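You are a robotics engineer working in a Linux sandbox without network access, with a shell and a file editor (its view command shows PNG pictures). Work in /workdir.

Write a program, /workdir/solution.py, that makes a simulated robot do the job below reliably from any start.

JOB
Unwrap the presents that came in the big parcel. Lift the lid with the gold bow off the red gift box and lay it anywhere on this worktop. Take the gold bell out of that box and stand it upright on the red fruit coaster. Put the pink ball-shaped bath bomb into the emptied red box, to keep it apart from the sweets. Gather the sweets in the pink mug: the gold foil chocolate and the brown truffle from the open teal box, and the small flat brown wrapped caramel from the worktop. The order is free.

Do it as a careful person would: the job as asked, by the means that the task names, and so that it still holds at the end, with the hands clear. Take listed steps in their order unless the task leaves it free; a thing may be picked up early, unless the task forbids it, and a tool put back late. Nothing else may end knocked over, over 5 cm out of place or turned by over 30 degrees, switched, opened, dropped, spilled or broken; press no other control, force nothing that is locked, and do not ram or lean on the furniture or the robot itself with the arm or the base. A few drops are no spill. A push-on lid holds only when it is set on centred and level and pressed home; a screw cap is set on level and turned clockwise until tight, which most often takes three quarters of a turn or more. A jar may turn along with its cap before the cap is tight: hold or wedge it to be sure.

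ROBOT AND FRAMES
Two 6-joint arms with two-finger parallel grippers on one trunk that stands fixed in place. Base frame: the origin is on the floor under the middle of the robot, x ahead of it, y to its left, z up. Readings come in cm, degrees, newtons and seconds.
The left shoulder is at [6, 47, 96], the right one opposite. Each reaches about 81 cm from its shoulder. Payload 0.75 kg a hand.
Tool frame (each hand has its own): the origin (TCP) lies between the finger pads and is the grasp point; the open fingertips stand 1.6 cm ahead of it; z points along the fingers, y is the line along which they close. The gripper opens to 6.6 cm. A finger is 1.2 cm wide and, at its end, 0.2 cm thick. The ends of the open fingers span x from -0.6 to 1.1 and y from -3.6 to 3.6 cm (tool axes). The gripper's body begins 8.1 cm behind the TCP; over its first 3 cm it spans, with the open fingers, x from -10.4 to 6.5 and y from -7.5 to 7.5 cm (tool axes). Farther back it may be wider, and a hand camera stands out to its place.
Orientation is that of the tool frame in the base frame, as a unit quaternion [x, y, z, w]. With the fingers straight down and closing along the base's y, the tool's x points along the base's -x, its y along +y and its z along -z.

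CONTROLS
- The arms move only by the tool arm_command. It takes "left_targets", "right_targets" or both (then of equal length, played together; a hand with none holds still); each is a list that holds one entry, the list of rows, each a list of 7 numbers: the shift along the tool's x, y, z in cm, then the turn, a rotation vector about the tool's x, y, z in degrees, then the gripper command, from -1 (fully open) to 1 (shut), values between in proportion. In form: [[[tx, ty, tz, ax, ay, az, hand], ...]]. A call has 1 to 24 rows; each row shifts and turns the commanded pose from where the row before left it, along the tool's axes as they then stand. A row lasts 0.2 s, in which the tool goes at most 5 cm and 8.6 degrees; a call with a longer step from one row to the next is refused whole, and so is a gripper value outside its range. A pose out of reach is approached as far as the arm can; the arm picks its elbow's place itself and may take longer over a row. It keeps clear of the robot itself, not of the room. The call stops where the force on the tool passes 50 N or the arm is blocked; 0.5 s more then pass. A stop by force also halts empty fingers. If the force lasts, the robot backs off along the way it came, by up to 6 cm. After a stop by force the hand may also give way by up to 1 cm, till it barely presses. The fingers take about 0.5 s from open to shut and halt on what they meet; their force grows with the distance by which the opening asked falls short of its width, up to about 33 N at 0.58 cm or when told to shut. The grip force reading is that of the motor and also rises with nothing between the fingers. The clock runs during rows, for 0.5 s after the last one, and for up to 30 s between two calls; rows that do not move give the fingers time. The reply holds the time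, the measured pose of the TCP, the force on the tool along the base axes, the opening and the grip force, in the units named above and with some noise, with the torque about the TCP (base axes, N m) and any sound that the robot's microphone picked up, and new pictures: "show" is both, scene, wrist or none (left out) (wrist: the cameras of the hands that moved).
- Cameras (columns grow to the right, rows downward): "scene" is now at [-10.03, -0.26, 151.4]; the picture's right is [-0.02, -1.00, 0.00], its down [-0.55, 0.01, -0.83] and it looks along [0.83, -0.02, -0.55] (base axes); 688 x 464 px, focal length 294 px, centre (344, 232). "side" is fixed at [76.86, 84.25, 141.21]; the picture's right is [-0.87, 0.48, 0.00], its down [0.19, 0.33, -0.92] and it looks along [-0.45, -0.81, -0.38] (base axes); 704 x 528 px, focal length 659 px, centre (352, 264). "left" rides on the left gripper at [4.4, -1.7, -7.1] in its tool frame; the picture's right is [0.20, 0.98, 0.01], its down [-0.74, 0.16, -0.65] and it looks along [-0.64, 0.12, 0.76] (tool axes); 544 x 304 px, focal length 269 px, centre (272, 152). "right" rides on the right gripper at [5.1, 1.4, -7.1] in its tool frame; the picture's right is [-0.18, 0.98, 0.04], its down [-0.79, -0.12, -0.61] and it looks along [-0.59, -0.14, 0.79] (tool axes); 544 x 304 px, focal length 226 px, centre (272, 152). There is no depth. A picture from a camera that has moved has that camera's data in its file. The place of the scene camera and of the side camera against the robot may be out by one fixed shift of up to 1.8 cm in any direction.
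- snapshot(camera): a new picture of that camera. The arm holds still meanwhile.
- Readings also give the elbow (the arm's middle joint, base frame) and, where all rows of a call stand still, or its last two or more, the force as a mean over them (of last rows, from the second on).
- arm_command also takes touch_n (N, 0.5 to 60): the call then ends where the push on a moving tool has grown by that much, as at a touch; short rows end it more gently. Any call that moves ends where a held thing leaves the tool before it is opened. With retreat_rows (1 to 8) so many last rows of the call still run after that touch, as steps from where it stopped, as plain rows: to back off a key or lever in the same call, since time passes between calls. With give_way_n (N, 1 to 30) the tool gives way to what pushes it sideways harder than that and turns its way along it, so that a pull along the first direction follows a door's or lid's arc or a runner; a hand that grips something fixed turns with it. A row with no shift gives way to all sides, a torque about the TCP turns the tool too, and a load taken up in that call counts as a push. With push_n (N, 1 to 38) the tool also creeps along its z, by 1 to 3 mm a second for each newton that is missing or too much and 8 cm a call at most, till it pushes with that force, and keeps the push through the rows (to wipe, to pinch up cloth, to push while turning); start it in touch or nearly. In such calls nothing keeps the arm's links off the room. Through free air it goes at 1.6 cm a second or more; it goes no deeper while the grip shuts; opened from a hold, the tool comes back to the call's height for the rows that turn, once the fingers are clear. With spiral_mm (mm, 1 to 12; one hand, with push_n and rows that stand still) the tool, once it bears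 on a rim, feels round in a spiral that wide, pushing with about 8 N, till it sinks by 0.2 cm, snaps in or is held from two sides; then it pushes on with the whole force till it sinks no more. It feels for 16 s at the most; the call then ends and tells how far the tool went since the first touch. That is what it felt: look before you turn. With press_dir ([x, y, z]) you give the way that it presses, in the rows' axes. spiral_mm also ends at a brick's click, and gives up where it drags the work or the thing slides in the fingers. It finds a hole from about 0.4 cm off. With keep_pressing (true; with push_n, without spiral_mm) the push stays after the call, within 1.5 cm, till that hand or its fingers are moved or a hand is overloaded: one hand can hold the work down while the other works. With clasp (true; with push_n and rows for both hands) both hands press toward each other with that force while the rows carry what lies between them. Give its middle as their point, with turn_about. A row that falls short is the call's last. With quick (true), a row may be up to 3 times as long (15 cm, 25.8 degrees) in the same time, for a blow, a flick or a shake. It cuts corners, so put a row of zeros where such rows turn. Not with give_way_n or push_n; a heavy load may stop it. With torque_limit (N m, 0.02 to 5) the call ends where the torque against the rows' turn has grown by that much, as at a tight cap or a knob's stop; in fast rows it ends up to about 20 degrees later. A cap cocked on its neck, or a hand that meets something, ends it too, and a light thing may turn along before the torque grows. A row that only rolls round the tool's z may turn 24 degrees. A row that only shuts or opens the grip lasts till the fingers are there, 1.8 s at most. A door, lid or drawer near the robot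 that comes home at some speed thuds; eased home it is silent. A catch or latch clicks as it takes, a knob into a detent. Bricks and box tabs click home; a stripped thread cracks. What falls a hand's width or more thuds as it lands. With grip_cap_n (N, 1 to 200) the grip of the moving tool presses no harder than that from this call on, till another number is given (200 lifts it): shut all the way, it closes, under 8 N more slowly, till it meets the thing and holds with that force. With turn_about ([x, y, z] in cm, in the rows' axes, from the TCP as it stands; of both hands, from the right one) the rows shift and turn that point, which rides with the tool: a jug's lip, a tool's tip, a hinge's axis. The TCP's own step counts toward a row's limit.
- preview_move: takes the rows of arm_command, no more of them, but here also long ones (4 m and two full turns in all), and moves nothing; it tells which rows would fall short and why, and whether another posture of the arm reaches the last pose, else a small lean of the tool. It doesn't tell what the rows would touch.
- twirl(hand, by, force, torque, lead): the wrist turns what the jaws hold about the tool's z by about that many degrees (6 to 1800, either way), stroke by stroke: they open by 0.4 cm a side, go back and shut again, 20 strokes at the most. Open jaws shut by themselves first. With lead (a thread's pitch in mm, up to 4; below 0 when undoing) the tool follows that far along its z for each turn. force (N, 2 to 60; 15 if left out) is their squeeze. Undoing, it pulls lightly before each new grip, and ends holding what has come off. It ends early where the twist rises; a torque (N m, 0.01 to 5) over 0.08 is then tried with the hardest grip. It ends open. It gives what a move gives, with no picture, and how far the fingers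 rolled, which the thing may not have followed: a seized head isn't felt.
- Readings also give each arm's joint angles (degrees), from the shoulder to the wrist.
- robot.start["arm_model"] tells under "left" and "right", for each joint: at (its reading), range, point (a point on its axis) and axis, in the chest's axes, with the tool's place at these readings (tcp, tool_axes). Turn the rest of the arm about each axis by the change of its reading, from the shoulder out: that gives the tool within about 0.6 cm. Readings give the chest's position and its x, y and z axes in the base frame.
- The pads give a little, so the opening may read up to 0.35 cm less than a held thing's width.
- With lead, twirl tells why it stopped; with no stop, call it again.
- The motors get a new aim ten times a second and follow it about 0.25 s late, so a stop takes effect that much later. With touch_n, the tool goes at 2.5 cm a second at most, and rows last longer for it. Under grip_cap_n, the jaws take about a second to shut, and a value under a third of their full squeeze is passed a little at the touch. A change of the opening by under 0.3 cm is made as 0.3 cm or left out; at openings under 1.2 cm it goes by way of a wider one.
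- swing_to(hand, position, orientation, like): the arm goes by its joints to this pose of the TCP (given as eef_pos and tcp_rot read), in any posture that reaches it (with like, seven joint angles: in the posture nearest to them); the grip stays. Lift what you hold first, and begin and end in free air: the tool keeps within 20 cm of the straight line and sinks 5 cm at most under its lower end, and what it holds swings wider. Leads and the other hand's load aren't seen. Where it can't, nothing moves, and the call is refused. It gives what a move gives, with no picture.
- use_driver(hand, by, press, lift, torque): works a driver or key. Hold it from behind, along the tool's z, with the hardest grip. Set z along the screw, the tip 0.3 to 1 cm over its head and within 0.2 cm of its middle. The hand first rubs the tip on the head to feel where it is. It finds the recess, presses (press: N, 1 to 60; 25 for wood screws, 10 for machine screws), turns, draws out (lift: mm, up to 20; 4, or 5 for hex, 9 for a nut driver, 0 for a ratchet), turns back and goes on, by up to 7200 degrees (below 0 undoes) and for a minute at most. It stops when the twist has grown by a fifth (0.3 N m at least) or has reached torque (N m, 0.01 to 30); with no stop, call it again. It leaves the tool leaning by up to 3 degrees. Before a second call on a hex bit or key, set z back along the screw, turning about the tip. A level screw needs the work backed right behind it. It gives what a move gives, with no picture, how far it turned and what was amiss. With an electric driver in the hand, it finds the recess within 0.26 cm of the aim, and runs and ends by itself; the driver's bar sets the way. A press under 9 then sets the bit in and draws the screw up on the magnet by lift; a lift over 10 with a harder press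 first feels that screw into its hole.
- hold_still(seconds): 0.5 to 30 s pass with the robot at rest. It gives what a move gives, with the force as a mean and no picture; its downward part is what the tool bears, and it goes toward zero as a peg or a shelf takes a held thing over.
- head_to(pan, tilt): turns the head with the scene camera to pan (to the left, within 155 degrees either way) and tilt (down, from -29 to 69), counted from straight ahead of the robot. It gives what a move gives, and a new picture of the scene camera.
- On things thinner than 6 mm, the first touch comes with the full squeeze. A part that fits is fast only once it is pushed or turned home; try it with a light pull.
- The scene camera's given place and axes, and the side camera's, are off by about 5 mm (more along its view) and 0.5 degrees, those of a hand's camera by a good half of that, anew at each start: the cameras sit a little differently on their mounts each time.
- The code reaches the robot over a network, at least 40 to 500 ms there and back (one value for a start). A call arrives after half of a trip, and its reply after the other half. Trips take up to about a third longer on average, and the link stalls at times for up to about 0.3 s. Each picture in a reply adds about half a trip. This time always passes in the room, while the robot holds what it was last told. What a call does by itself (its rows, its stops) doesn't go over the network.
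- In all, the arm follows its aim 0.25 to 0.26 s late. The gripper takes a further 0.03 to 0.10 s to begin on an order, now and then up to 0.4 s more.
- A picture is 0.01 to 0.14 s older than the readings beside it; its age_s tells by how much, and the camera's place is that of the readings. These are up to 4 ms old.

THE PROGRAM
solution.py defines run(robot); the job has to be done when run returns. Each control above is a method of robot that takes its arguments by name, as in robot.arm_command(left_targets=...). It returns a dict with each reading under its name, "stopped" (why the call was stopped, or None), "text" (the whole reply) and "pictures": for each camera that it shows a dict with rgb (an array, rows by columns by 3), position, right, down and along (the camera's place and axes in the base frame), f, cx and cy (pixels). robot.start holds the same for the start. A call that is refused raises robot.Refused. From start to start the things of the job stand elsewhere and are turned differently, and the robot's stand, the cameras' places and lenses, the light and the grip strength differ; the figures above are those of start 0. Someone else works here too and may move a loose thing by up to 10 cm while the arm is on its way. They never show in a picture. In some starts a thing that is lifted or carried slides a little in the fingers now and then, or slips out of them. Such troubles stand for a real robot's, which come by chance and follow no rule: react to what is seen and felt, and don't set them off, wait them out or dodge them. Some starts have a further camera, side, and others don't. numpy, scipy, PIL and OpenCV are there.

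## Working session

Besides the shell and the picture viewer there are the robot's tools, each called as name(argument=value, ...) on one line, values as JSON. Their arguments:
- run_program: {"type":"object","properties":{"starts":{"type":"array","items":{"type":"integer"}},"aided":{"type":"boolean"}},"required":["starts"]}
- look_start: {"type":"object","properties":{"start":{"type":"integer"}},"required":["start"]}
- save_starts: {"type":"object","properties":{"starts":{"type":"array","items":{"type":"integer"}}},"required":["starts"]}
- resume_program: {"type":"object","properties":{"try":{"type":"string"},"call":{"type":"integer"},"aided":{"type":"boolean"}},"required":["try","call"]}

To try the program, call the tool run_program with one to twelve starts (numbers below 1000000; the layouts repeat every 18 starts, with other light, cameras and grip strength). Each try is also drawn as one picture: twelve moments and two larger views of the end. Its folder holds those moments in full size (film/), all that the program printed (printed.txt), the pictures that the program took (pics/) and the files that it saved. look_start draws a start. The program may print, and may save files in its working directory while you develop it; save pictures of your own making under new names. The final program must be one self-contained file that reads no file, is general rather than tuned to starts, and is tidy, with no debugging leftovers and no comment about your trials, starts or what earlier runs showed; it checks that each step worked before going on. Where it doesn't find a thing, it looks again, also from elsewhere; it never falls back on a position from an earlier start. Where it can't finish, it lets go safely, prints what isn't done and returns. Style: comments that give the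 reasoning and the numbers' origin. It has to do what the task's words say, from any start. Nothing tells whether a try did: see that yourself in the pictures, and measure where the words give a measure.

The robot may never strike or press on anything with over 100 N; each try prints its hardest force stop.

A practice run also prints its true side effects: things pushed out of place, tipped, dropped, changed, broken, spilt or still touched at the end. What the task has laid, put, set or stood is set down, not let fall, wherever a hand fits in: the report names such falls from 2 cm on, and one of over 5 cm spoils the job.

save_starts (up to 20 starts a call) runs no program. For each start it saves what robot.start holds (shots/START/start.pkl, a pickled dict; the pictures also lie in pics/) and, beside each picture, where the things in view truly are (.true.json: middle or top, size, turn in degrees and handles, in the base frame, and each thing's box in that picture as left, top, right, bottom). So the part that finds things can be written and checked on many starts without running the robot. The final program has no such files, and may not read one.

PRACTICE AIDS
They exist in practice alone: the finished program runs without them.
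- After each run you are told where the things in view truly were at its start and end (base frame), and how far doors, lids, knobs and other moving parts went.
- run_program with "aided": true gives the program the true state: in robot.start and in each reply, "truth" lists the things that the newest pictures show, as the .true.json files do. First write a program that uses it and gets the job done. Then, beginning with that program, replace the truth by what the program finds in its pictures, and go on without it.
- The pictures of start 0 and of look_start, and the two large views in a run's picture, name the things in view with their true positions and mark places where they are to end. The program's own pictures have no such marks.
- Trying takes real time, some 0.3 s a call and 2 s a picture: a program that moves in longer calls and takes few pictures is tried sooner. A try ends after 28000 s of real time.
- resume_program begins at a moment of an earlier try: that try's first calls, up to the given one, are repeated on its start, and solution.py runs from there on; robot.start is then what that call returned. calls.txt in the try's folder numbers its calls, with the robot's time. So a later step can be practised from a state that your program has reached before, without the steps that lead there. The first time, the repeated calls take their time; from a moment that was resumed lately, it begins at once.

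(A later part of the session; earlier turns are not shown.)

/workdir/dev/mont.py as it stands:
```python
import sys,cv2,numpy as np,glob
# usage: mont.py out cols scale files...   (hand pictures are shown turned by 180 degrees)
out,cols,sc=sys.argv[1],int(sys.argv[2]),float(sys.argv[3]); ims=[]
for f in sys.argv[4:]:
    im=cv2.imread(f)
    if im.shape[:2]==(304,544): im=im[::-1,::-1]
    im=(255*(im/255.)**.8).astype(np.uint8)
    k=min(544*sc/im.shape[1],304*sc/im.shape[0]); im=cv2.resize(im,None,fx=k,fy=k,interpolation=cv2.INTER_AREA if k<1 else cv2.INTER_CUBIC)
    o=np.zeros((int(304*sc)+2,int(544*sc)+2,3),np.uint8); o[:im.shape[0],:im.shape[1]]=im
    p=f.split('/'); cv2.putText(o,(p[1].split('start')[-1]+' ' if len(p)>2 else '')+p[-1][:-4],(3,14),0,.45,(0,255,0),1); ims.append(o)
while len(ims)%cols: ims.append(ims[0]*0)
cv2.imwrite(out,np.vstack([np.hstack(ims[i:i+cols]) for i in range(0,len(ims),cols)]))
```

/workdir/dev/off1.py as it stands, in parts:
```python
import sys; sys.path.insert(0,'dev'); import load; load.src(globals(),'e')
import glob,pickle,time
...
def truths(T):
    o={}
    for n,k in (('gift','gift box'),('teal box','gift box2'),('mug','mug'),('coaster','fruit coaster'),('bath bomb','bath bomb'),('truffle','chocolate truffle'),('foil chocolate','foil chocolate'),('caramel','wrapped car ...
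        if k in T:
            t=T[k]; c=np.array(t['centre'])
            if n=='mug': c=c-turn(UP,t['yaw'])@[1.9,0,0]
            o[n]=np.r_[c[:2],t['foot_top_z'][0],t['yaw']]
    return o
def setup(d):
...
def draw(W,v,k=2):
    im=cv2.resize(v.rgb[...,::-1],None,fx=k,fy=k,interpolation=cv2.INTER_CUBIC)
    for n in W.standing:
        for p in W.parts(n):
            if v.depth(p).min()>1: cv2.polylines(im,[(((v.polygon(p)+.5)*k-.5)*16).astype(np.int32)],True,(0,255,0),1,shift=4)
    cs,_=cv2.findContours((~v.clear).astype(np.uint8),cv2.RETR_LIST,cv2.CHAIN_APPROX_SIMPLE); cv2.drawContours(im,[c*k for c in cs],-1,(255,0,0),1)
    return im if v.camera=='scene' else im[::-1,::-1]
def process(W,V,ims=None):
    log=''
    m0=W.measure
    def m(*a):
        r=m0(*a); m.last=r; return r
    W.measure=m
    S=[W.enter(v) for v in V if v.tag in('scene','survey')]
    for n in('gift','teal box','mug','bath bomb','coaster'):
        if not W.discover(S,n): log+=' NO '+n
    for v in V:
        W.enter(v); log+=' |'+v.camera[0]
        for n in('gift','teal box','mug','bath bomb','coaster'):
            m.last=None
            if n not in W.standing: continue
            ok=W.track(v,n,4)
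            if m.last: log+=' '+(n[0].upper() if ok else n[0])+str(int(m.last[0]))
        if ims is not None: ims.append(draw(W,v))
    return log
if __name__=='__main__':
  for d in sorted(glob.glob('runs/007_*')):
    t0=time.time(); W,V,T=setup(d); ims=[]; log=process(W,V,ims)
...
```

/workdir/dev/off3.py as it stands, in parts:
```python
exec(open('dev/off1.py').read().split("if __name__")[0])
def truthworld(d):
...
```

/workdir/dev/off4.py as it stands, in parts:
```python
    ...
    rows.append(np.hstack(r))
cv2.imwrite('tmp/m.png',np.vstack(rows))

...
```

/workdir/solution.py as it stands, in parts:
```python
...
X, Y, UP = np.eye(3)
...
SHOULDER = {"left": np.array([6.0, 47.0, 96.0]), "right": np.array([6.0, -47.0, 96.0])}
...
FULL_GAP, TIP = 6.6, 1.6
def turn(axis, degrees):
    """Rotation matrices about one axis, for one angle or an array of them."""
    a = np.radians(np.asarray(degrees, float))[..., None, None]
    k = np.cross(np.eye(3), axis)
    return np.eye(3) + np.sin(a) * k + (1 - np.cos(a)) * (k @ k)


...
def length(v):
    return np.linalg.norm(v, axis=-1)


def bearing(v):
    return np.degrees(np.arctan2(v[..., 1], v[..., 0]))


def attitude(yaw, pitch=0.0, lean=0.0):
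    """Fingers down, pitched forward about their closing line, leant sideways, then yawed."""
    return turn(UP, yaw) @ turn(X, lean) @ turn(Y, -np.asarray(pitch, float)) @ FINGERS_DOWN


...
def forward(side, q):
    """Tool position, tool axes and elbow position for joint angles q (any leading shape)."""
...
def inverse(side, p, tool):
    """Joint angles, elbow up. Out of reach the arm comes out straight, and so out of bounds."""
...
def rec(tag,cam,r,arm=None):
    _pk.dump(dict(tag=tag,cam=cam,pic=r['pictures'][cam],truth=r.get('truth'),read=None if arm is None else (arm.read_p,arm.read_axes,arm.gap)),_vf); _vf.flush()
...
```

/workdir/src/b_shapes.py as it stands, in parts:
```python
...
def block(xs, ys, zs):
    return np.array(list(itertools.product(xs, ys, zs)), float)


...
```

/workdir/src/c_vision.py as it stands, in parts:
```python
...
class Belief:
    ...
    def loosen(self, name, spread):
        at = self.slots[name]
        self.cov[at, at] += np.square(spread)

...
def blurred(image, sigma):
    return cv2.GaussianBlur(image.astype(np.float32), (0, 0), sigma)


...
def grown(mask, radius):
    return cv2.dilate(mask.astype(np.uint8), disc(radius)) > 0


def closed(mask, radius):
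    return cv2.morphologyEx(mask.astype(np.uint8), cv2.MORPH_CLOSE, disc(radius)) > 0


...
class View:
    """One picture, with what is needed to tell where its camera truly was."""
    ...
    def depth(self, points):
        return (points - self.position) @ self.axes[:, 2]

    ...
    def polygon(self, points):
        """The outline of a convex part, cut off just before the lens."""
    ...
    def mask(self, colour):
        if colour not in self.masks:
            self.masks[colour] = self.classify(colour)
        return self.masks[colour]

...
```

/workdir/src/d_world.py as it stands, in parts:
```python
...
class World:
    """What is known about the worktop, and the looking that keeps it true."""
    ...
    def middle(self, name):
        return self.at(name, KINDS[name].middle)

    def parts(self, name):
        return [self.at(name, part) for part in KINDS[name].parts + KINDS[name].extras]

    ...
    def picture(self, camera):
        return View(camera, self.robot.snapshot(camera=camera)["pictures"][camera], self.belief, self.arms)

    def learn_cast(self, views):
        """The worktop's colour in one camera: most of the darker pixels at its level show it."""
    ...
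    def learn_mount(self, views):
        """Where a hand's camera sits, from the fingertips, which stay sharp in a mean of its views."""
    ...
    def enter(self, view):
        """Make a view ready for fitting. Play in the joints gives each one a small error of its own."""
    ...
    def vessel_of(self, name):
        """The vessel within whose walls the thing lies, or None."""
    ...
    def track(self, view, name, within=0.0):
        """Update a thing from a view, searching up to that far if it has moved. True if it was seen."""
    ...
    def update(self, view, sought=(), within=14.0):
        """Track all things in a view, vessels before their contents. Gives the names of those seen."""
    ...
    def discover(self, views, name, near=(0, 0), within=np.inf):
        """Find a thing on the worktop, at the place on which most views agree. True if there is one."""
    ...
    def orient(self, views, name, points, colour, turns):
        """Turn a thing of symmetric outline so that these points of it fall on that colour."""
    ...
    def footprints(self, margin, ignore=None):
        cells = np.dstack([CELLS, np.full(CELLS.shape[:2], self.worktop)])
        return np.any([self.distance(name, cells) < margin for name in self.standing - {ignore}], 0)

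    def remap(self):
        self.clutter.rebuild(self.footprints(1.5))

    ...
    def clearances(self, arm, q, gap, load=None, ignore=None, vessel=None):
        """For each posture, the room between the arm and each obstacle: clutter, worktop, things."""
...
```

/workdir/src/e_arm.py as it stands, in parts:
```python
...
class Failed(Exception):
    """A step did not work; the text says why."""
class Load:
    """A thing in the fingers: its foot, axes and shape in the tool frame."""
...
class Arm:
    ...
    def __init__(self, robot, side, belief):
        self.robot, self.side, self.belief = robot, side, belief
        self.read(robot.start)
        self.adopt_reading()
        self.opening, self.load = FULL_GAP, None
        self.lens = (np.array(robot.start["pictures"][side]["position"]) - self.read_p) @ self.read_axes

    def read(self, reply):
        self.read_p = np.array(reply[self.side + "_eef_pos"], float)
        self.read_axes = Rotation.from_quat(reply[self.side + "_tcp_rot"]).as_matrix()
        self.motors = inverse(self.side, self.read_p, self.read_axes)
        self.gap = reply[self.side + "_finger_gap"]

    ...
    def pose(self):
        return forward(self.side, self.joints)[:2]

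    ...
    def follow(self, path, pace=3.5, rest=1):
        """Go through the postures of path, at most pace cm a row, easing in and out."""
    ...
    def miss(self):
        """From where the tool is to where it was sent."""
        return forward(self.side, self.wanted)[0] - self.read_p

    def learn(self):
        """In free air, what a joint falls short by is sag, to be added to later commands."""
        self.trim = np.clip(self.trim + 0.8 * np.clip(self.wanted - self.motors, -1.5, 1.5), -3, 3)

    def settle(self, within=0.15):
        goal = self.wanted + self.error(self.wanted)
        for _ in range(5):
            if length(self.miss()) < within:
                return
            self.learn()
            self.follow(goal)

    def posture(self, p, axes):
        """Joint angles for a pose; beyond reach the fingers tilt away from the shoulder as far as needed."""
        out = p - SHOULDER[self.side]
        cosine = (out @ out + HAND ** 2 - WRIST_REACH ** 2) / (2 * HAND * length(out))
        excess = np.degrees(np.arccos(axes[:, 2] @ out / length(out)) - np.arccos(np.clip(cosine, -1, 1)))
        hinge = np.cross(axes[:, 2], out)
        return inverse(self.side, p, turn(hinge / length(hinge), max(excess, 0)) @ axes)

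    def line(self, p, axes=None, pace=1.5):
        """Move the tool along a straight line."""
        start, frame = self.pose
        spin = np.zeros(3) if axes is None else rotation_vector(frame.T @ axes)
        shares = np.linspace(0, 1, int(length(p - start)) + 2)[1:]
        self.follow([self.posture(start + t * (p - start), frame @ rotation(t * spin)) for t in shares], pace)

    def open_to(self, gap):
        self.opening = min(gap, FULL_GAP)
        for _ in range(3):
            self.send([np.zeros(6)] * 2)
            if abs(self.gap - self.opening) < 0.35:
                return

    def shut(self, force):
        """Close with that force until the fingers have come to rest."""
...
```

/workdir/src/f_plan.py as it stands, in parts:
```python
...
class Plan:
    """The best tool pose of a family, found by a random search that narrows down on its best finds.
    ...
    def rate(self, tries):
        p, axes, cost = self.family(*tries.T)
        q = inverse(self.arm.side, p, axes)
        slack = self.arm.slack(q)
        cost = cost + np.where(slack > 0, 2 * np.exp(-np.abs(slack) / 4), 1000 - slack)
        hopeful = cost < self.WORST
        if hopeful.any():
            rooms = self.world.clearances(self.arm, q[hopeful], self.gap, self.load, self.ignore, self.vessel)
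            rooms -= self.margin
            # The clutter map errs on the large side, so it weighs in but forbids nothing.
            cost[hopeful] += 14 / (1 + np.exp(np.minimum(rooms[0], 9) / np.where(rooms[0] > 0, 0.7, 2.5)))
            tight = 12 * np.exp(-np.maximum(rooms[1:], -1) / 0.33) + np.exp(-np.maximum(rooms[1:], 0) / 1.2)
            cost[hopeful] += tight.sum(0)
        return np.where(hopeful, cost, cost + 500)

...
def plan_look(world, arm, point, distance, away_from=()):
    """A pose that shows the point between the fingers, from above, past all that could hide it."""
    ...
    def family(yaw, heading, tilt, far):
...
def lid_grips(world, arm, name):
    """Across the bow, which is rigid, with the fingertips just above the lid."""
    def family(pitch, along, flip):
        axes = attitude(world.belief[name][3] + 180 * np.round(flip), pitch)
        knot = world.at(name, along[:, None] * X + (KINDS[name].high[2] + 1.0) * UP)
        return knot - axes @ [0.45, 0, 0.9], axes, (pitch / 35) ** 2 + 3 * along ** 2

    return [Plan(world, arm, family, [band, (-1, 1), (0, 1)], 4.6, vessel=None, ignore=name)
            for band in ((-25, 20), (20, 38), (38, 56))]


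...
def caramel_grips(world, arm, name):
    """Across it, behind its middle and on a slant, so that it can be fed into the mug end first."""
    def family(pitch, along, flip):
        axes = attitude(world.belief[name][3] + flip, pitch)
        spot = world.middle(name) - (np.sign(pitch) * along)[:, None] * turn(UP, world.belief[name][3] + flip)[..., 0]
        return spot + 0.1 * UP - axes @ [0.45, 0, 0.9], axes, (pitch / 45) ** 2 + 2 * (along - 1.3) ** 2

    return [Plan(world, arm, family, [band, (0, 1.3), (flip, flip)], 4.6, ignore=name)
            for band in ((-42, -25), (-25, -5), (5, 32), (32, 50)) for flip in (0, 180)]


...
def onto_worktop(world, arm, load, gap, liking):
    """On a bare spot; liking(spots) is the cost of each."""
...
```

```bash
cd /workdir && python - <<'E'
p='src/f_plan.py'; s=open(p).read()
s=s.replace('''            # The clutter map errs on the large side, so it weighs in but forbids nothing.
            cost[hopeful] += 14 / (1 + np.exp(np.minimum(rooms[0], 9) / np.where(rooms[0] > 0, 0.7, 2.5)))
            tight = 12 * np.exp(-np.maximum(rooms[1:], -1) / 0.33) + np.exp(-np.maximum(rooms[1:], 0) / 1.2)
''','''            if not self.margin:
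                # The clutter map errs on the large side, so it weighs in but forbids no grip.
                cost[hopeful] += 14 / (1 + np.exp(np.minimum(rooms[0], 9) / np.where(rooms[0] > 0, 0.7, 2.5)))
                rooms = rooms[1:]
            tight = 12 * np.exp(-np.maximum(rooms, -1) / 0.33) + np.exp(-np.maximum(rooms, 0) / 1.2)
''').replace("4.6, vessel=None, ignore=name","4.6, ignore=name")
open(p,'w').write(s)
p='src/e_arm.py'; s=open(p).read()
s=s.replace('''    def open_to''','''    def approach(self, p, axes, back):
        """Come to p from the side of back, each leg mending the last one's miss. False if held up."""
        for left in (8.0, 6.0, 4.5, 3.2, 2.0, 1.1, 0.4, 0.0):
            if not left or left < (self.pose[0] - p) @ back - 0.5:
                self.line(p + left * back, axes)
                if self.miss() @ back < -0.7:
                    return False
                self.learn()
        return True

    def touch_down(self, p, axes, beyond):
        """Sink toward p and up to so far beyond. At a touch the soft arm stays behind its command."""
        least = np.inf
        for height in np.arange(self.pose[0][2] - p[2] - 0.3, -beyond, -0.3):
            self.line(p + height * UP, axes)
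            least = min(least, -self.miss()[2])
            if -self.miss()[2] > max(least, -0.1) + 0.45:
                return True
        return False

    def open_to''')
open(p,'w').write(s)
E
cat > src/g_job.py <<'E'


# ------------------------------------------------------------------------------------------- job

class Errand:
    """Bringing one thing to its place."""

    def __init__(self, name, grips, force, widths, target, place):
        self.name, self.grips, self.target, self.place = name, grips, target, place
        self.force, self.widths = force, widths  # the squeeze, and the gaps that mean it is held


# Chocolate keeps a dent from 7 N on; the rest is hard.
ERRANDS = [Errand("truffle", sweet_grips, 4.0, (1.7, 3.3), "mug", into_mug),
           Errand("foil chocolate", sweet_grips, 4.0, (1.3, 2.7), "mug", into_mug),
           Errand("caramel", caramel_grips, 5.0, (1.2, 3.4), "mug", into_mug),
           Errand("lid", lid_grips, 18.0, (1.0, 2.4), None, None),
           Errand("bell", bell_grips, 18.0, (0.45, 1.6), "coaster", onto_coaster),
           Errand("bath bomb", bomb_grips, 12.0, (4.8, 6.7), "red box", into_red_box)]


class Job:
    def __init__(self, robot):
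        self.robot, self.world = robot, World(robot)
        self.arms = list(self.world.arms.values())

    # Moving

    def travel(self, arm, goal):
        """Go to a posture, lifting by the shoulder no higher than what lies between demands."""
        world, ends = self.world, np.array([arm.joints, goal])
        p = forward(arm.side, ends)[0]

        def rooms(q):
            return world.clearances(arm, q, arm.gap, arm.load).min(1)

        needed = np.minimum(rooms(ends) - 0.2, 2.5)
        for height in (0, 8, 12, 16, 20, 25, 30, 36):
            lifts = np.maximum(world.worktop + height - p[:, 2], 0) / length((p - SHOULDER[arm.side])[:, :2])
            raised = ends - np.degrees(lifts)[:, None] * np.eye(6)[1]
            between = np.linspace(*raised, 30)
            far = length(forward(arm.side, between)[0][:, None, :2] - p[:, :2]).min(1) > 5
            if (rooms(between) >= needed).all() and (not far.any() or rooms(between[far]).min() > 2):
                break
        arm.follow([*raised, goal], pace=2.5 if arm.load else 3.5, rest=2)

    def park(self, but=None):
        for arm in self.arms:
            home = inverse(arm.side, SHOULDER[arm.side] + [25, 0, 25], attitude(0, 5))
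            if arm is not but and np.abs(arm.joints - home).max() > 8:
                self.travel(arm, home)

    def go(self, arm, p, axes):
        self.park(but=arm)
        self.travel(arm, arm.posture(p, axes))

    # Looking

    def look(self, point, distance, arm=None, away_from=()):
        plans = [plan_look(self.world, arm, point, distance, away_from) for arm in ([arm] if arm else self.arms)]
        plan = min(plans, key=lambda plan: plan.cost + 0.05 * length(point - SHOULDER[plan.arm.side]))
        if plan.cost > Plan.WORST:
            raise Failed("no hand can be brought to look there")
        if plan.arm.opening < FULL_GAP:
            plan.arm.open_to(FULL_GAP)
        self.go(plan.arm, *plan.pose)
        return self.world.picture(plan.arm.side)

    def survey(self, names, turn_number):
        """Look over the whole worktop for these things, each time from somewhat other places."""
        world = self.world
        shift = np.array([(0, 0), (5, -9), (-4, 8)][turn_number % 3])
        self.park()
        reply = self.robot.head_to(pan=float(shift[1]), tilt=42)
        views = [View("scene", reply["pictures"]["scene"], world.belief, world.arms)]
        # Between the fingers a hand's camera takes in a patch some 25 cm wide.
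        for spot in ((40, -60), (40, -36), (44, -14), (63, 6), (41, 8), (38, 30), (59, 28), (54, 48), (36, 52)):
            views.append(self.look(np.r_[spot + shift, world.worktop], 34))
        for camera in {view.camera for view in views} - set(world.casts):
            own = [view for view in views if view.camera == camera]
            world.learn_cast(own)
            if camera != "scene":
                world.learn_mount(own)
        # The large things set the cameras right before the small ones are sought.
        for small in (False, True):
            wanted = [name for name in names if (name in ("coaster", "caramel")) == small]
            if [name for name in wanted if world.discover([world.enter(view) for view in views], name)]:
                for view in views:
                    world.update(view, wanted, within=4)
        if "gift" in names and "gift" in world.standing:
            world.orient(views, "gift", block((0,), (-6, -5, -4, 4, 5, 6), (LID_SEAT + LID_HEIGHT,)), "gold", (0, 90))
        if "mug" in names and "mug" in world.standing:
            world.orient(views, "mug", block((6.9,), (0,), (4.5, 5.5, 6.5)), "pink", range(0, 360, 10))
        world.remap()

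    def find(self, name, arm=None):
        """Measure a thing from close by. If it is not there, look from elsewhere, then all over."""
        world, sights = self.world, []
        for attempt in range(5):
            if name not in world.standing or attempt == 3:
                self.survey([name], attempt + 1)
            if name in world.standing:
                vessel = world.vessel_of(name)
                distance = 24 if KINDS[vessel or name].high[0] > 6 else 21
                view = self.look(world.middle(name), distance + 7 * (attempt % 3), arm, sights)
                sights.append((world.middle(name) - view.position) / length(world.middle(name) - view.position))
                if name in world.update(view, [name, vessel]):
                    world.remap()
                    return view
        raise Failed(f"the {name} was not found")

    def hover(self, plan, rise, back, watched):
        """Wait short of the plan's pose and look once more. False if what is watched has been moved."""
        world, arm = self.world, plan.arm
        p, axes = plan.pose
        self.go(arm, p + rise * UP - back * axes[:, 2], axes)
        arm.learn()
        if not watched:
            return True
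        for name in {watched, plan.vessel} - {None}:
            world.belief.loosen(name, [0.15, 0.15, 0, 0, 0, 0])
        view = world.picture(arm.side)
        seen = watched in world.update(view, [watched, plan.vessel])
        if not seen and arm.load:
            # The load may hide it from the hand; the head still tells whether it has been moved.
            world.update(world.picture("scene"), [watched])
        return (seen or arm.load) and length(plan.pose[0] - p) < 1.2

    # Handling

    def grip_state(self, source):
        """The state of the thing that a grip on source would hold."""
        return self.world.belief[source] + LID_SEAT * (source == "gift") * np.eye(6)[2]

    def destination(self, errand, arm, load, gap):
        """The plan for setting a load down: in its place, else on the worktop, on the way there."""
        world = self.world
        if errand.name == "lid":
            def liking(spots):
                # Near the box, but off the patch that both arms reach, where things are passed across.
                shared = np.exp(-(length(spots[:, :2] - [33, 0]) / 14) ** 2)
                return 0.12 * length(spots - world.at("gift")) + 5 * shared

            return onto_worktop(world, arm, load, gap, liking), True
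        plan = errand.place(world, arm, load, gap)
        if plan.cost < Plan.WORST:
            return plan, True
        shoulder = min(SHOULDER.values(), key=lambda shoulder: length(world.at(errand.target) - shoulder))
        return onto_worktop(world, arm, load, gap, lambda spots: 0.4 * np.maximum(length(spots - shoulder) - 48, 0)), False

    def choose_grip(self, errand, source):
        """The grip that is best for both picking up and setting down."""
        options = []
        for arm in self.arms:
            for grip in errand.grips(self.world, arm, source):
                if grip.cost < Plan.WORST:
                    load = Load(errand.name, self.grip_state(source), self.world.worktop, *grip.pose)
                    plan, final = self.destination(errand, arm, load, 0.9 * errand.widths[1])
                    if plan.cost < Plan.WORST:
                        options.append((grip.cost + plan.cost + 20 * (not final), grip))
        if not options:
            raise Failed(f"no hand can reach the {errand.name} and carry it on")
        return min(options, key=lambda option: option[0])[1]

    def pick_up(self, errand, source):
        world = self.world
        for _ in range(4):
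            self.find(source)
            grip = self.choose_grip(errand, source)
            arm = grip.arm
            if self.hover(grip, 0, 7.5, source):
                break
        else:
            raise Failed(f"the {errand.name} is not where it was seen")
        p, axes = grip.pose
        arm.open_to(grip.gap)
        if not arm.approach(p, axes, -axes[:, 2]):
            raise Failed(f"the fingers were held up short of the {errand.name}")
        arm.shut(errand.force)
        if not errand.widths[0] < arm.gap < errand.widths[1]:
            arm.open_to(grip.gap)
            raise Failed(f"the fingers missed the {errand.name}")
        p, axes = arm.pose
        state = self.grip_state(source)
        # Closing has pushed the thing to the middle between the fingers.
        state[:2] -= ((world.middle(source) - p) @ axes[:, 1] * axes[:, 1])[:2]
        arm.load, held = Load(errand.name, state, world.worktop, p, axes), arm.gap
        world.standing.discard(source)
        if source == "gift":
            world.put("red box", world.belief["gift"], 0.5)
        arm.line(p + UP * (KINDS[grip.vessel].high[2] + 1.5 if grip.vessel else 4.5), pace=1.0)
        if arm.gap < min(errand.widths[0], held - 0.3):
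            raise Failed(f"the {errand.name} slipped out")
        return arm

    def set_down(self, errand, arm):
        """Gives whether the thing was set in its final place."""
        world, load = self.world, arm.load
        for _ in range(3):
            plan, final = self.destination(errand, arm, load, arm.gap)
            if plan.cost > Plan.WORST:
                raise Failed(f"there is no place for the {errand.name} within reach")
            p, axes = plan.pose
            lowest = (p + load.points @ axes.T)[:, 2].min() - world.worktop
            rise = KINDS[plan.vessel].high[2] + 2 - lowest if plan.vessel else 3.5
            if self.hover(plan, rise, 4, errand.target if final else None):
                break
        p, axes = plan.pose
        arm.line(p + rise * UP, axes)
        arm.settle(0.2)
        if plan.vessel == "mug":
            arm.approach(p, axes, UP)
        elif arm.approach(p + 0.9 * UP, axes, UP):
            arm.touch_down(p, axes, 2.0)
        if arm.gap < errand.widths[0]:
            raise Failed(f"the {errand.name} slipped out")
        if arm.pose[0][2] > p[2] + 2.5:
            raise Failed(f"the {errand.name} was held up above its place")
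        self.let_go(arm, plan.gap)
        arm.line(arm.pose[0] + UP * (rise if plan.vessel else 4), pace=1.0)
        return final

    def let_go(self, arm, gap):
        """Open the fingers and note where the thing should now be."""
        world, load, (p, axes) = self.world, arm.load, arm.pose
        arm.load = None
        x, y, _ = p + axes @ (load.foot if load.name == "bell" else load.middle)
        state = np.r_[x, y, 0, bearing(axes @ load.axes[:, 0]), load.state[4:]]
        world.put(load.name, state, 1.0)
        if world.vessel_of(load.name):
            state[2] = MUG_FLOOR if world.vessel_of(load.name) == "mug" else BOX_FLOOR
        elif "coaster" in world.standing and world.distance("coaster", world.at(load.name)) < 0:
            state[2] = COASTER_HEIGHT
        world.put(load.name, state, 1.0)
        arm.open_to(gap)

    def recover(self, errand):
        """After a failure: put down what is still held, and lift the hands clear."""
        for arm in self.arms:
            if arm.load and arm.gap < errand.widths[0]:
                self.let_go(arm, 2.0)
            if arm.pose[0][2] < self.world.worktop + 14:
                arm.line(np.r_[arm.pose[0][:2], self.world.worktop + 15], pace=1.0)

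    def carry_out(self, errand):
        world = self.world
        for _ in range(5):
            try:
                arm = next((arm for arm in self.arms if arm.load), None)
                if arm is None:
                    if errand.target:
                        self.find(errand.target)
                    source = "gift" if errand.name == "lid" and "lid" not in world.belief.slots else errand.name
                    if source == "bell" and source not in world.belief.slots:
                        world.put("bell", world.belief["red box"] + BOX_FLOOR * np.eye(6)[2], 1.5)
                    arm = self.pick_up(errand, source)
                if self.set_down(errand, arm):
                    if errand.target != "mug":
                        self.find(errand.name)
                    return True
            except Failed as failure:
                print(f"{errand.name}: {failure}")
                self.recover(errand)
        return False

    def work(self):
        world = self.world
        self.survey(["gift", "teal box", "mug", "bath bomb", "coaster", "caramel"], 0)
        view = self.find("teal box")
        for name in ("truffle", "foil chocolate"):
            world.put(name, np.r_[world.belief["teal box"][:2], BOX_FLOOR, 0, 1, 1], 3.0)
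            world.track(view, name, 6)
        for errand in ERRANDS:
            if not self.carry_out(errand):
                print("not done:", errand.name)
        self.find("mug")
        self.park()


def run(robot):
    Job(robot).work()
E
cat > dev/rec.py <<'E'


# ---- development only: recorder
import pickle as _pk, time as _t, traceback as _tb, copy as _cp
np.set_printoptions(precision=2,suppress=True,linewidth=220)
_out=open('out.txt','w'); _vf=open('views.pkl','wb'); _D=dict(n=0,T={},calls=0,clock=0,F=0)
def dbg(*a): _out.write(f"{_D['calls']:3} "+' '.join(f'{x:.2f}' if isinstance(x,float) else str(x) for x in a)+'\n'); _out.flush()
_print=print
def print(*a): _print(*a); dbg('PRINT',*a)
_NAMES={'fruit coaster':'coaster','chocolate truffle':'truffle','wrapped caramel':'caramel','bell ornament':'bell','box lid':'lid','bath bomb':'bath bomb','foil chocolate':'foil chocolate'}
class _Robot:
    def __init__(s,r): s.r=r; s.start=r.start
    def __getattr__(s,n):
        def f(**k):
            r=getattr(s.r,n)(**k); _D['calls']+=1; _D['clock']=r.get('clock',_D['clock']); _D['last']=r
            if r.get('pictures'):
                _D['T']={}
                for t in r.get('truth') or []:
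                    if 'size' not in t: continue
                    nm=_NAMES.get(t['name']); c=np.array(t['centre'])
                    if t['name']=='gift box': nm='teal box' if t['size'][0]<11.5 else 'red box'
                    if t['name']=='mug' and t['size'][0]<11.9: nm='mug'; c=c-turn(UP,t['yaw'])@[1.9,0,0]
                    if nm: _D['T'][nm]=np.r_[c[:2],t['foot_top_z'][0],t['yaw'],t['tilt']]
            if r.get('stopped'): dbg('STOPPED',r['stopped'])
            for l in r['text'].split('\n'):
                if 'sound' in l or 'heard' in l: dbg('SOUND',l)
            return r
        return f
def _draw(W,v,seen,k=2):
    im=cv2.resize(v.rgb[...,::-1],None,fx=k,fy=k,interpolation=cv2.INTER_CUBIC)
    for n in W.standing:
        for p in W.parts(n):
            if v.depth(p).min()>1: cv2.polylines(im,[(((v.polygon(p)+.5)*k-.5)*16).astype(np.int32)],True,(0,255,0) if n in seen else (0,200,255),1,shift=4)
    cs,_=cv2.findContours((~v.clear).astype(np.uint8),cv2.RETR_LIST,cv2.CHAIN_APPROX_SIMPLE); cv2.drawContours(im,[c*k for c in cs],-1,(255,0,0),1)
    return im if v.camera=='scene' else im[::-1,::-1]
def _wrap(cls,name):
    def deco(f):
        o=getattr(cls,name); setattr(cls,name,lambda *a,**k: f(o,*a,**k))
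    return deco
def _save(W,v,tag):
    _pk.dump(dict(n=_D['n'],tag=tag,view={k:getattr(v,k) for k in('camera','f','rgb','shape','centre','given')},postures={s:(q,g,l and l.__dict__) for s,(q,g,l) in v.postures.items()},belief=W.belief.__dict__,standing=W.standing,casts=W.casts,T=v.T,lens={s:a.lens for s,a in W.arms.items()},heights=W.clutter.heights.astype(np.uint8),free=W.clutter.free),_vf); _vf.flush()
@_wrap(View,'__init__')
def _(o,v,*a): o(v,*a); v.T=dict(_D['T'])
@_wrap(World,'measure')
def _(o,W,v,n,*a):
    r=o(W,v,n,*a); _D.setdefault('chi',{}).setdefault(n,[]).append(int(r[0]) if r else '-'); return r
@_wrap(World,'update')
def _(o,W,v,sought=(),**k):
    _D['n']+=1; _save(W,v,list(sought)); _D['chi']={}; seen=o(W,v,sought,**k)
    e=' '.join(f"{n[:4]}{W.at(n)-v.T[n.replace('gift','red box')][:3]}" for n in sought if n in seen and n.replace('gift','red box') in v.T and len(sought)<3)
    if 'within' not in k: dbg(f"view{_D['n']}",v.camera[0],[n for n in sought if n],' '.join((n[:4].upper() if n in seen else n[:4])+','.join(map(str,c)) for n,c in _D['chi'].items()),e)
    cv2.imwrite(f"v{_D['n']:02}.jpg",_draw(W,v,seen),[1,80]); return seen
@_wrap(World,'discover')
def _(o,W,vs,n,*a):
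    r=o(W,vs,n,*a); dbg('discover',n,r and W.belief[n][:4]); return r
@_wrap(Job,'hover')
def _(o,J,pl,*a):
    q=inverse(pl.arm.side,*pl.pose); W=J.world
    rm=W.clearances(pl.arm,q[None],pl.gap,pl.load,pl.ignore,pl.vessel)[:,0]; nm=['clutter','top']+list(W.standing-{pl.ignore})
    dbg('PLAN',pl.family.__qualname__.split('.')[0],pl.arm.side,pl.choice,'cost',pl.cost,'p',pl.pose[0],'q',q.round(),' '.join(f'{n}:{x:.1f}' for n,x in zip(nm,rm) if x<2.5)); p0=pl.pose[0]
    r=o(J,pl,*a); dbg('  hover',bool(r),pl.pose[0]-p0); return r
_L=[]
@_wrap(Arm,'line')
def _(o,a,*x,**k): o(a,*x,**k); _L.append('('+','.join(str(int(round(10*m))) for m in a.miss())+')')
def _peek(a,tag):
    if PEEK:
        W=_D['W']; v=W.enter(W.picture(a.side)); _D['n']+=1; _save(W,v,tag); cv2.imwrite(f"v{_D['n']:02}.jpg",_draw(W,v,()),[1,80]); dbg(f"view{_D['n']}",tag)
for _n in('approach','touch_down'):
    @_wrap(Arm,_n)
    def _(o,a,p,*x,_n=_n,**k):
        _L.clear(); r=o(a,p,*x,**k); dbg(' ',_n,r,''.join(_L),'off',a.pose[0]-p); return r
@_wrap(Arm,'shut')
def _(o,a,*x): r=o(a,*x); dbg('  shut',a.gap,_D['last'].get(a.side+'_grasp_force')); _peek(a,'shut'); return r
@_wrap(Job,'let_go')
def _(o,J,a,*x): g=a.gap; _peek(a,'letgo'); o(J,a,*x); dbg('  let go',g,a.gap)
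@_wrap(World,'__init__')
def _(o,W,*a): o(W,*a); _D['W']=W
_run=run
def run(robot):
    t=_t.process_time()
    try: _run(_Robot(robot))
    except Exception: print(_tb.format_exc()[-900:])
    dbg('END clock',_D['clock'],'cpu',_t.process_time()-t,_D['W'].belief['left'],_D['W'].belief['right'])
E
cat > dev/build.sh <<'E'
#!/bin/bash
# build.sh [peek|log|final]
cd /workdir; cat src/*.py > solution.py
if [ "$1" != final ]; then if [ "$1" = peek ]; then echo "PEEK=1" >> solution.py; else echo "PEEK=0" >> solution.py; fi; cat dev/rec.py >> solution.py; fi
[ -n "$2" ] && cat $2 >> solution.py
python -c "compile(open('solution.py').read(),'s','exec')"
E
chmod +x dev/build.sh; cat > dev/off5.py <<'E'
# offline: survey processing + planning on the recorded 007 views
exec(open('dev/off1.py').read().split("def process")[0].replace("globals(),'e'","globals()"))
maps=[]
for d in sorted(glob.glob('runs/007_*'))[:int(sys.argv[1])]:
    t0=time.time(); W,V,T=setup(d); views=[v for v in V if v.tag in('scene','survey')]
    for wanted in(['gift','teal box','mug','bath bomb'],['coaster','caramel']):
        for n in wanted: W.discover([W.enter(v) for v in views],n)
        for v in views: W.update(v,wanted,within=4)
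    W.orient(views, "gift", block((0,), (-6, -5, -4, 4, 5, 6), (LID_SEAT + LID_HEIGHT,)), "gold", (0, 90))
    W.orient(views, "mug", block((6.9,), (0,), (4.5, 5.5, 6.5)), "pink", range(0, 360, 10))
    W.remap(); im=cv2.applyColorMap((W.clutter.heights*10).astype(np.uint8),cv2.COLORMAP_JET); im[W.clutter.free]=90; im[W.footprints(0)]=255; maps.append(cv2.resize(im[::-1,::-1],None,fx=4,fy=4,interpolation=0))
    for i,v in enumerate(V):
        if v in views: continue
        s=W.update(v)
        if v.tag=='gift box2':
            for name in ("truffle", "foil chocolate"):
                W.put(name, np.r_[W.belief["teal box"][:2], BOX_FLOOR, 0, 1, 1], 3.0)
                if not W.track(v, name, 6): print('NO',name)
        if v.tag=='wrapped caramel' and 'caramel' not in s: print('no caramel')
        cv2.imwrite(f'tmp/o_{d.split("start")[1]}_{v.tag[-4:]}.png',draw(W,v))
    o=W.at('teal box')-T['teal box'][:3]
    print(d[-7:],round(time.time()-t0,1),' '.join(f'{n[:4]}{(W.at(n)-T[n][:3]-o)[:2]}' for n in sorted(W.standing) if n in T),'yaw',[int((W.belief[n][3]-T[n][3]-k+m/2)%m-m/2) for n,k,m in(('gift',0,180),('mug',0,360),('caramel',76,180)) if n in W.standing])
cv2.imwrite('tmp/m.png',np.vstack([np.hstack(maps[i:i+2]) for i in range(0,len(maps),2)]))
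E
python dev/off5.py 10
```

```text
_start0 7.7 bath[ 0.16 -0.06] cara[-0.6   0.27] coas[ 0.17 -0.13] foil[-0.09  0.03] gift[ 0.19 -0.21] mug[-0.24 -0.15] teal[0. 0.] truf[-0.03  0.09] yaw [0, 2, -5]
NO truffle
NO foil chocolate
_start1 7.5 bath[-0.38 -0.35] cara[0.06 0.22] coas[ 0.14 -0.26] foil[-0.12 -1.97] gift[-0.11 -0.14] mug[-0.13 -0.19] teal[0. 0.] truf[0.28 2.03] yaw [0, -7, -1]
start10 6.5 bath[0.37 0.06] cara[-0.09  0.13] gift[0.1  0.04] mug[-0.27  0.11] teal[0. 0.] yaw [0, 155, 1]
NO foil chocolate
start11 8.5 bath[0.11 0.1 ] cara[-0.16  0.07] coas[-0.03  0.07] foil[ 0.11 -2.03] gift[0.04 0.01] mug[-0.16 -0.13] teal[0. 0.] truf[-0.18  0.03] yaw [0, -5, -2]
NO foil chocolate
start12 8.2 bath[ 0.29 -0.1 ] cara[-0.39  0.08] coas[0.01 0.06] foil[-0.04 -2.02] gift[ 0.1  -0.03] mug[-0.06 -0.12] teal[0. 0.] truf[-0.09 -0.01] yaw [0, -3, -4]
no caramel
start14 8.3 bath[-0.23 -0.02] cara[ 26.98 -37.78] coas[-0.07 -0.04] foil[-0.05  0.02] gift[-0.06  0.01] mug[-0.04 -0.24] teal[0. 0.] truf[-0.12  0.05] yaw [0, -2, 31]
NO foil chocolate
_start3 7.7 bath[-0.08 -0.19] cara[-0.4  -0.06] coas[0.1  0.07] foil[ 0.1  -2.02] gift[-0.03  0.03] mug[-0.22 -0.11] teal[0. 0.] truf[-0.19 -0.01] yaw [0, 12, -1]
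NO foil chocolate
_start5 7.6 bath[-0.7   0.17] cara[0.1  0.27] coas[ 0.14 -0.11] foil[ 0.53 -1.85] gift[-0.18 -0.11] mug[-0.09 -0.07] teal[0. 0.] truf[-0.14  0.2 ] yaw [0, 3, -4]
no caramel
_start7 7.0 bath[-0.1   0.01] coas[ 0.3  -0.11] foil[-0.02 -0.04] gift[ 0.04 -0.09] mug[-0.1   0.01] teal[0. 0.] truf[-0.06  0.05] yaw [0, -1]
_start8 7.4 bath[ 0.49 -0.21] cara[-0.16  0.07] coas[0.18 0.12] foil[-0.06 -0.1 ] gift[0.14 0.06] mug[-0.17  0.01] teal[0. 0.] truf[-0.01  0.05] yaw [0, -1, -2]
```

View /workdir/tmp/m.png

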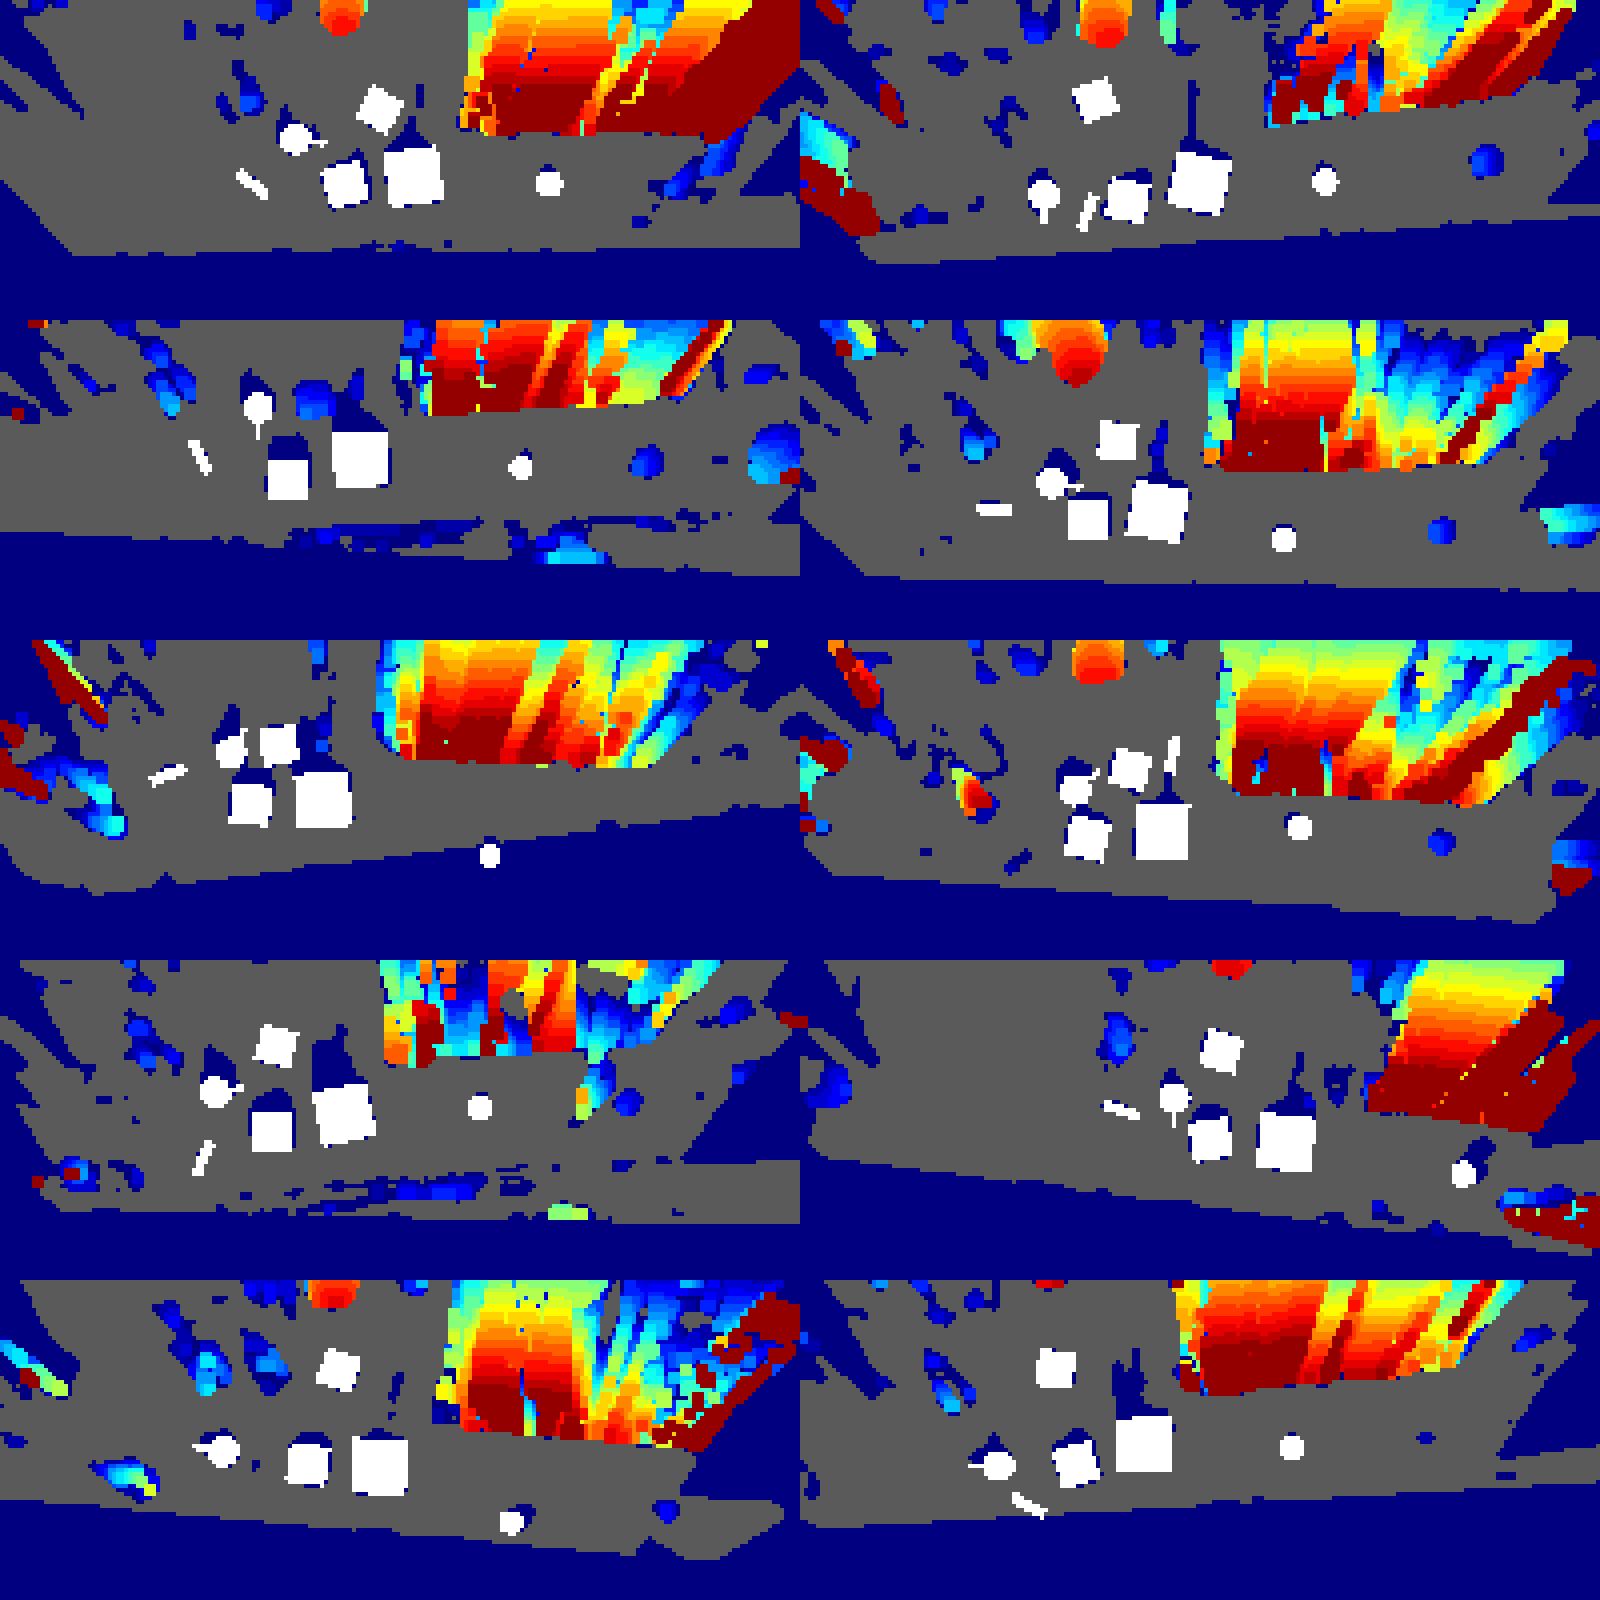

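```bash
cd /workdir && cat > dev/off6.py <<'E'
exec(open('dev/off1.py').read().split("def process")[0].replace("globals(),'e'","globals()"))
rows=[]
def bare(v):
    L=blurred(v.light,1.0); g=np.hypot(cv2.Sobel(L,cv2.CV_32F,1,0),cv2.Sobel(L,cv2.CV_32F,0,1))/8
    tint=np.hypot(blurred(v.redness,2),blurred(v.blueness,2))
    even=~grown(v.mask('mottled')|(g>.07),1)&v.clear&(tint<.4)
    lab,n=ndimage.label(even); like=(tint<.17)&(np.abs(L+.15)<.5)
    size=np.bincount(lab.ravel()); share=np.bincount(lab.ravel(),like.ravel())/size
    ok=(share>.3)&(size>150); ok[0]=False
    return closed(ok[lab],2)
for s,ii in((12,(0,2)),(7,(0,3)),(3,(0,12)),(10,(0,3)),(1,(0,4))):
    W,V,T=setup(f'runs/007_start{s}'); r=[]
    for i in ii:
        v=W.enter(V[i]); im=v.rgb[...,::-1].copy(); m=im.copy(); m[v.mask('bare')&v.clear]=(0,0,200); m[bare(v)]=(0,160,0)
        r+=[cv2.resize(x[40:400] if i==0 else x[::-1,::-1],(450,250),interpolation=cv2.INTER_AREA) for x in(im,m)]
    rows.append(np.hstack(r))
cv2.imwrite('tmp/m.png',np.vstack(rows))
E
python dev/off6.py; python dev/mont.py tmp/m2.png 3 1.0 tmp/o_{1,11,12,3,5,0}_box2.png tmp/o_{7,14,0}_amel.png
```

```text
(no output)
```

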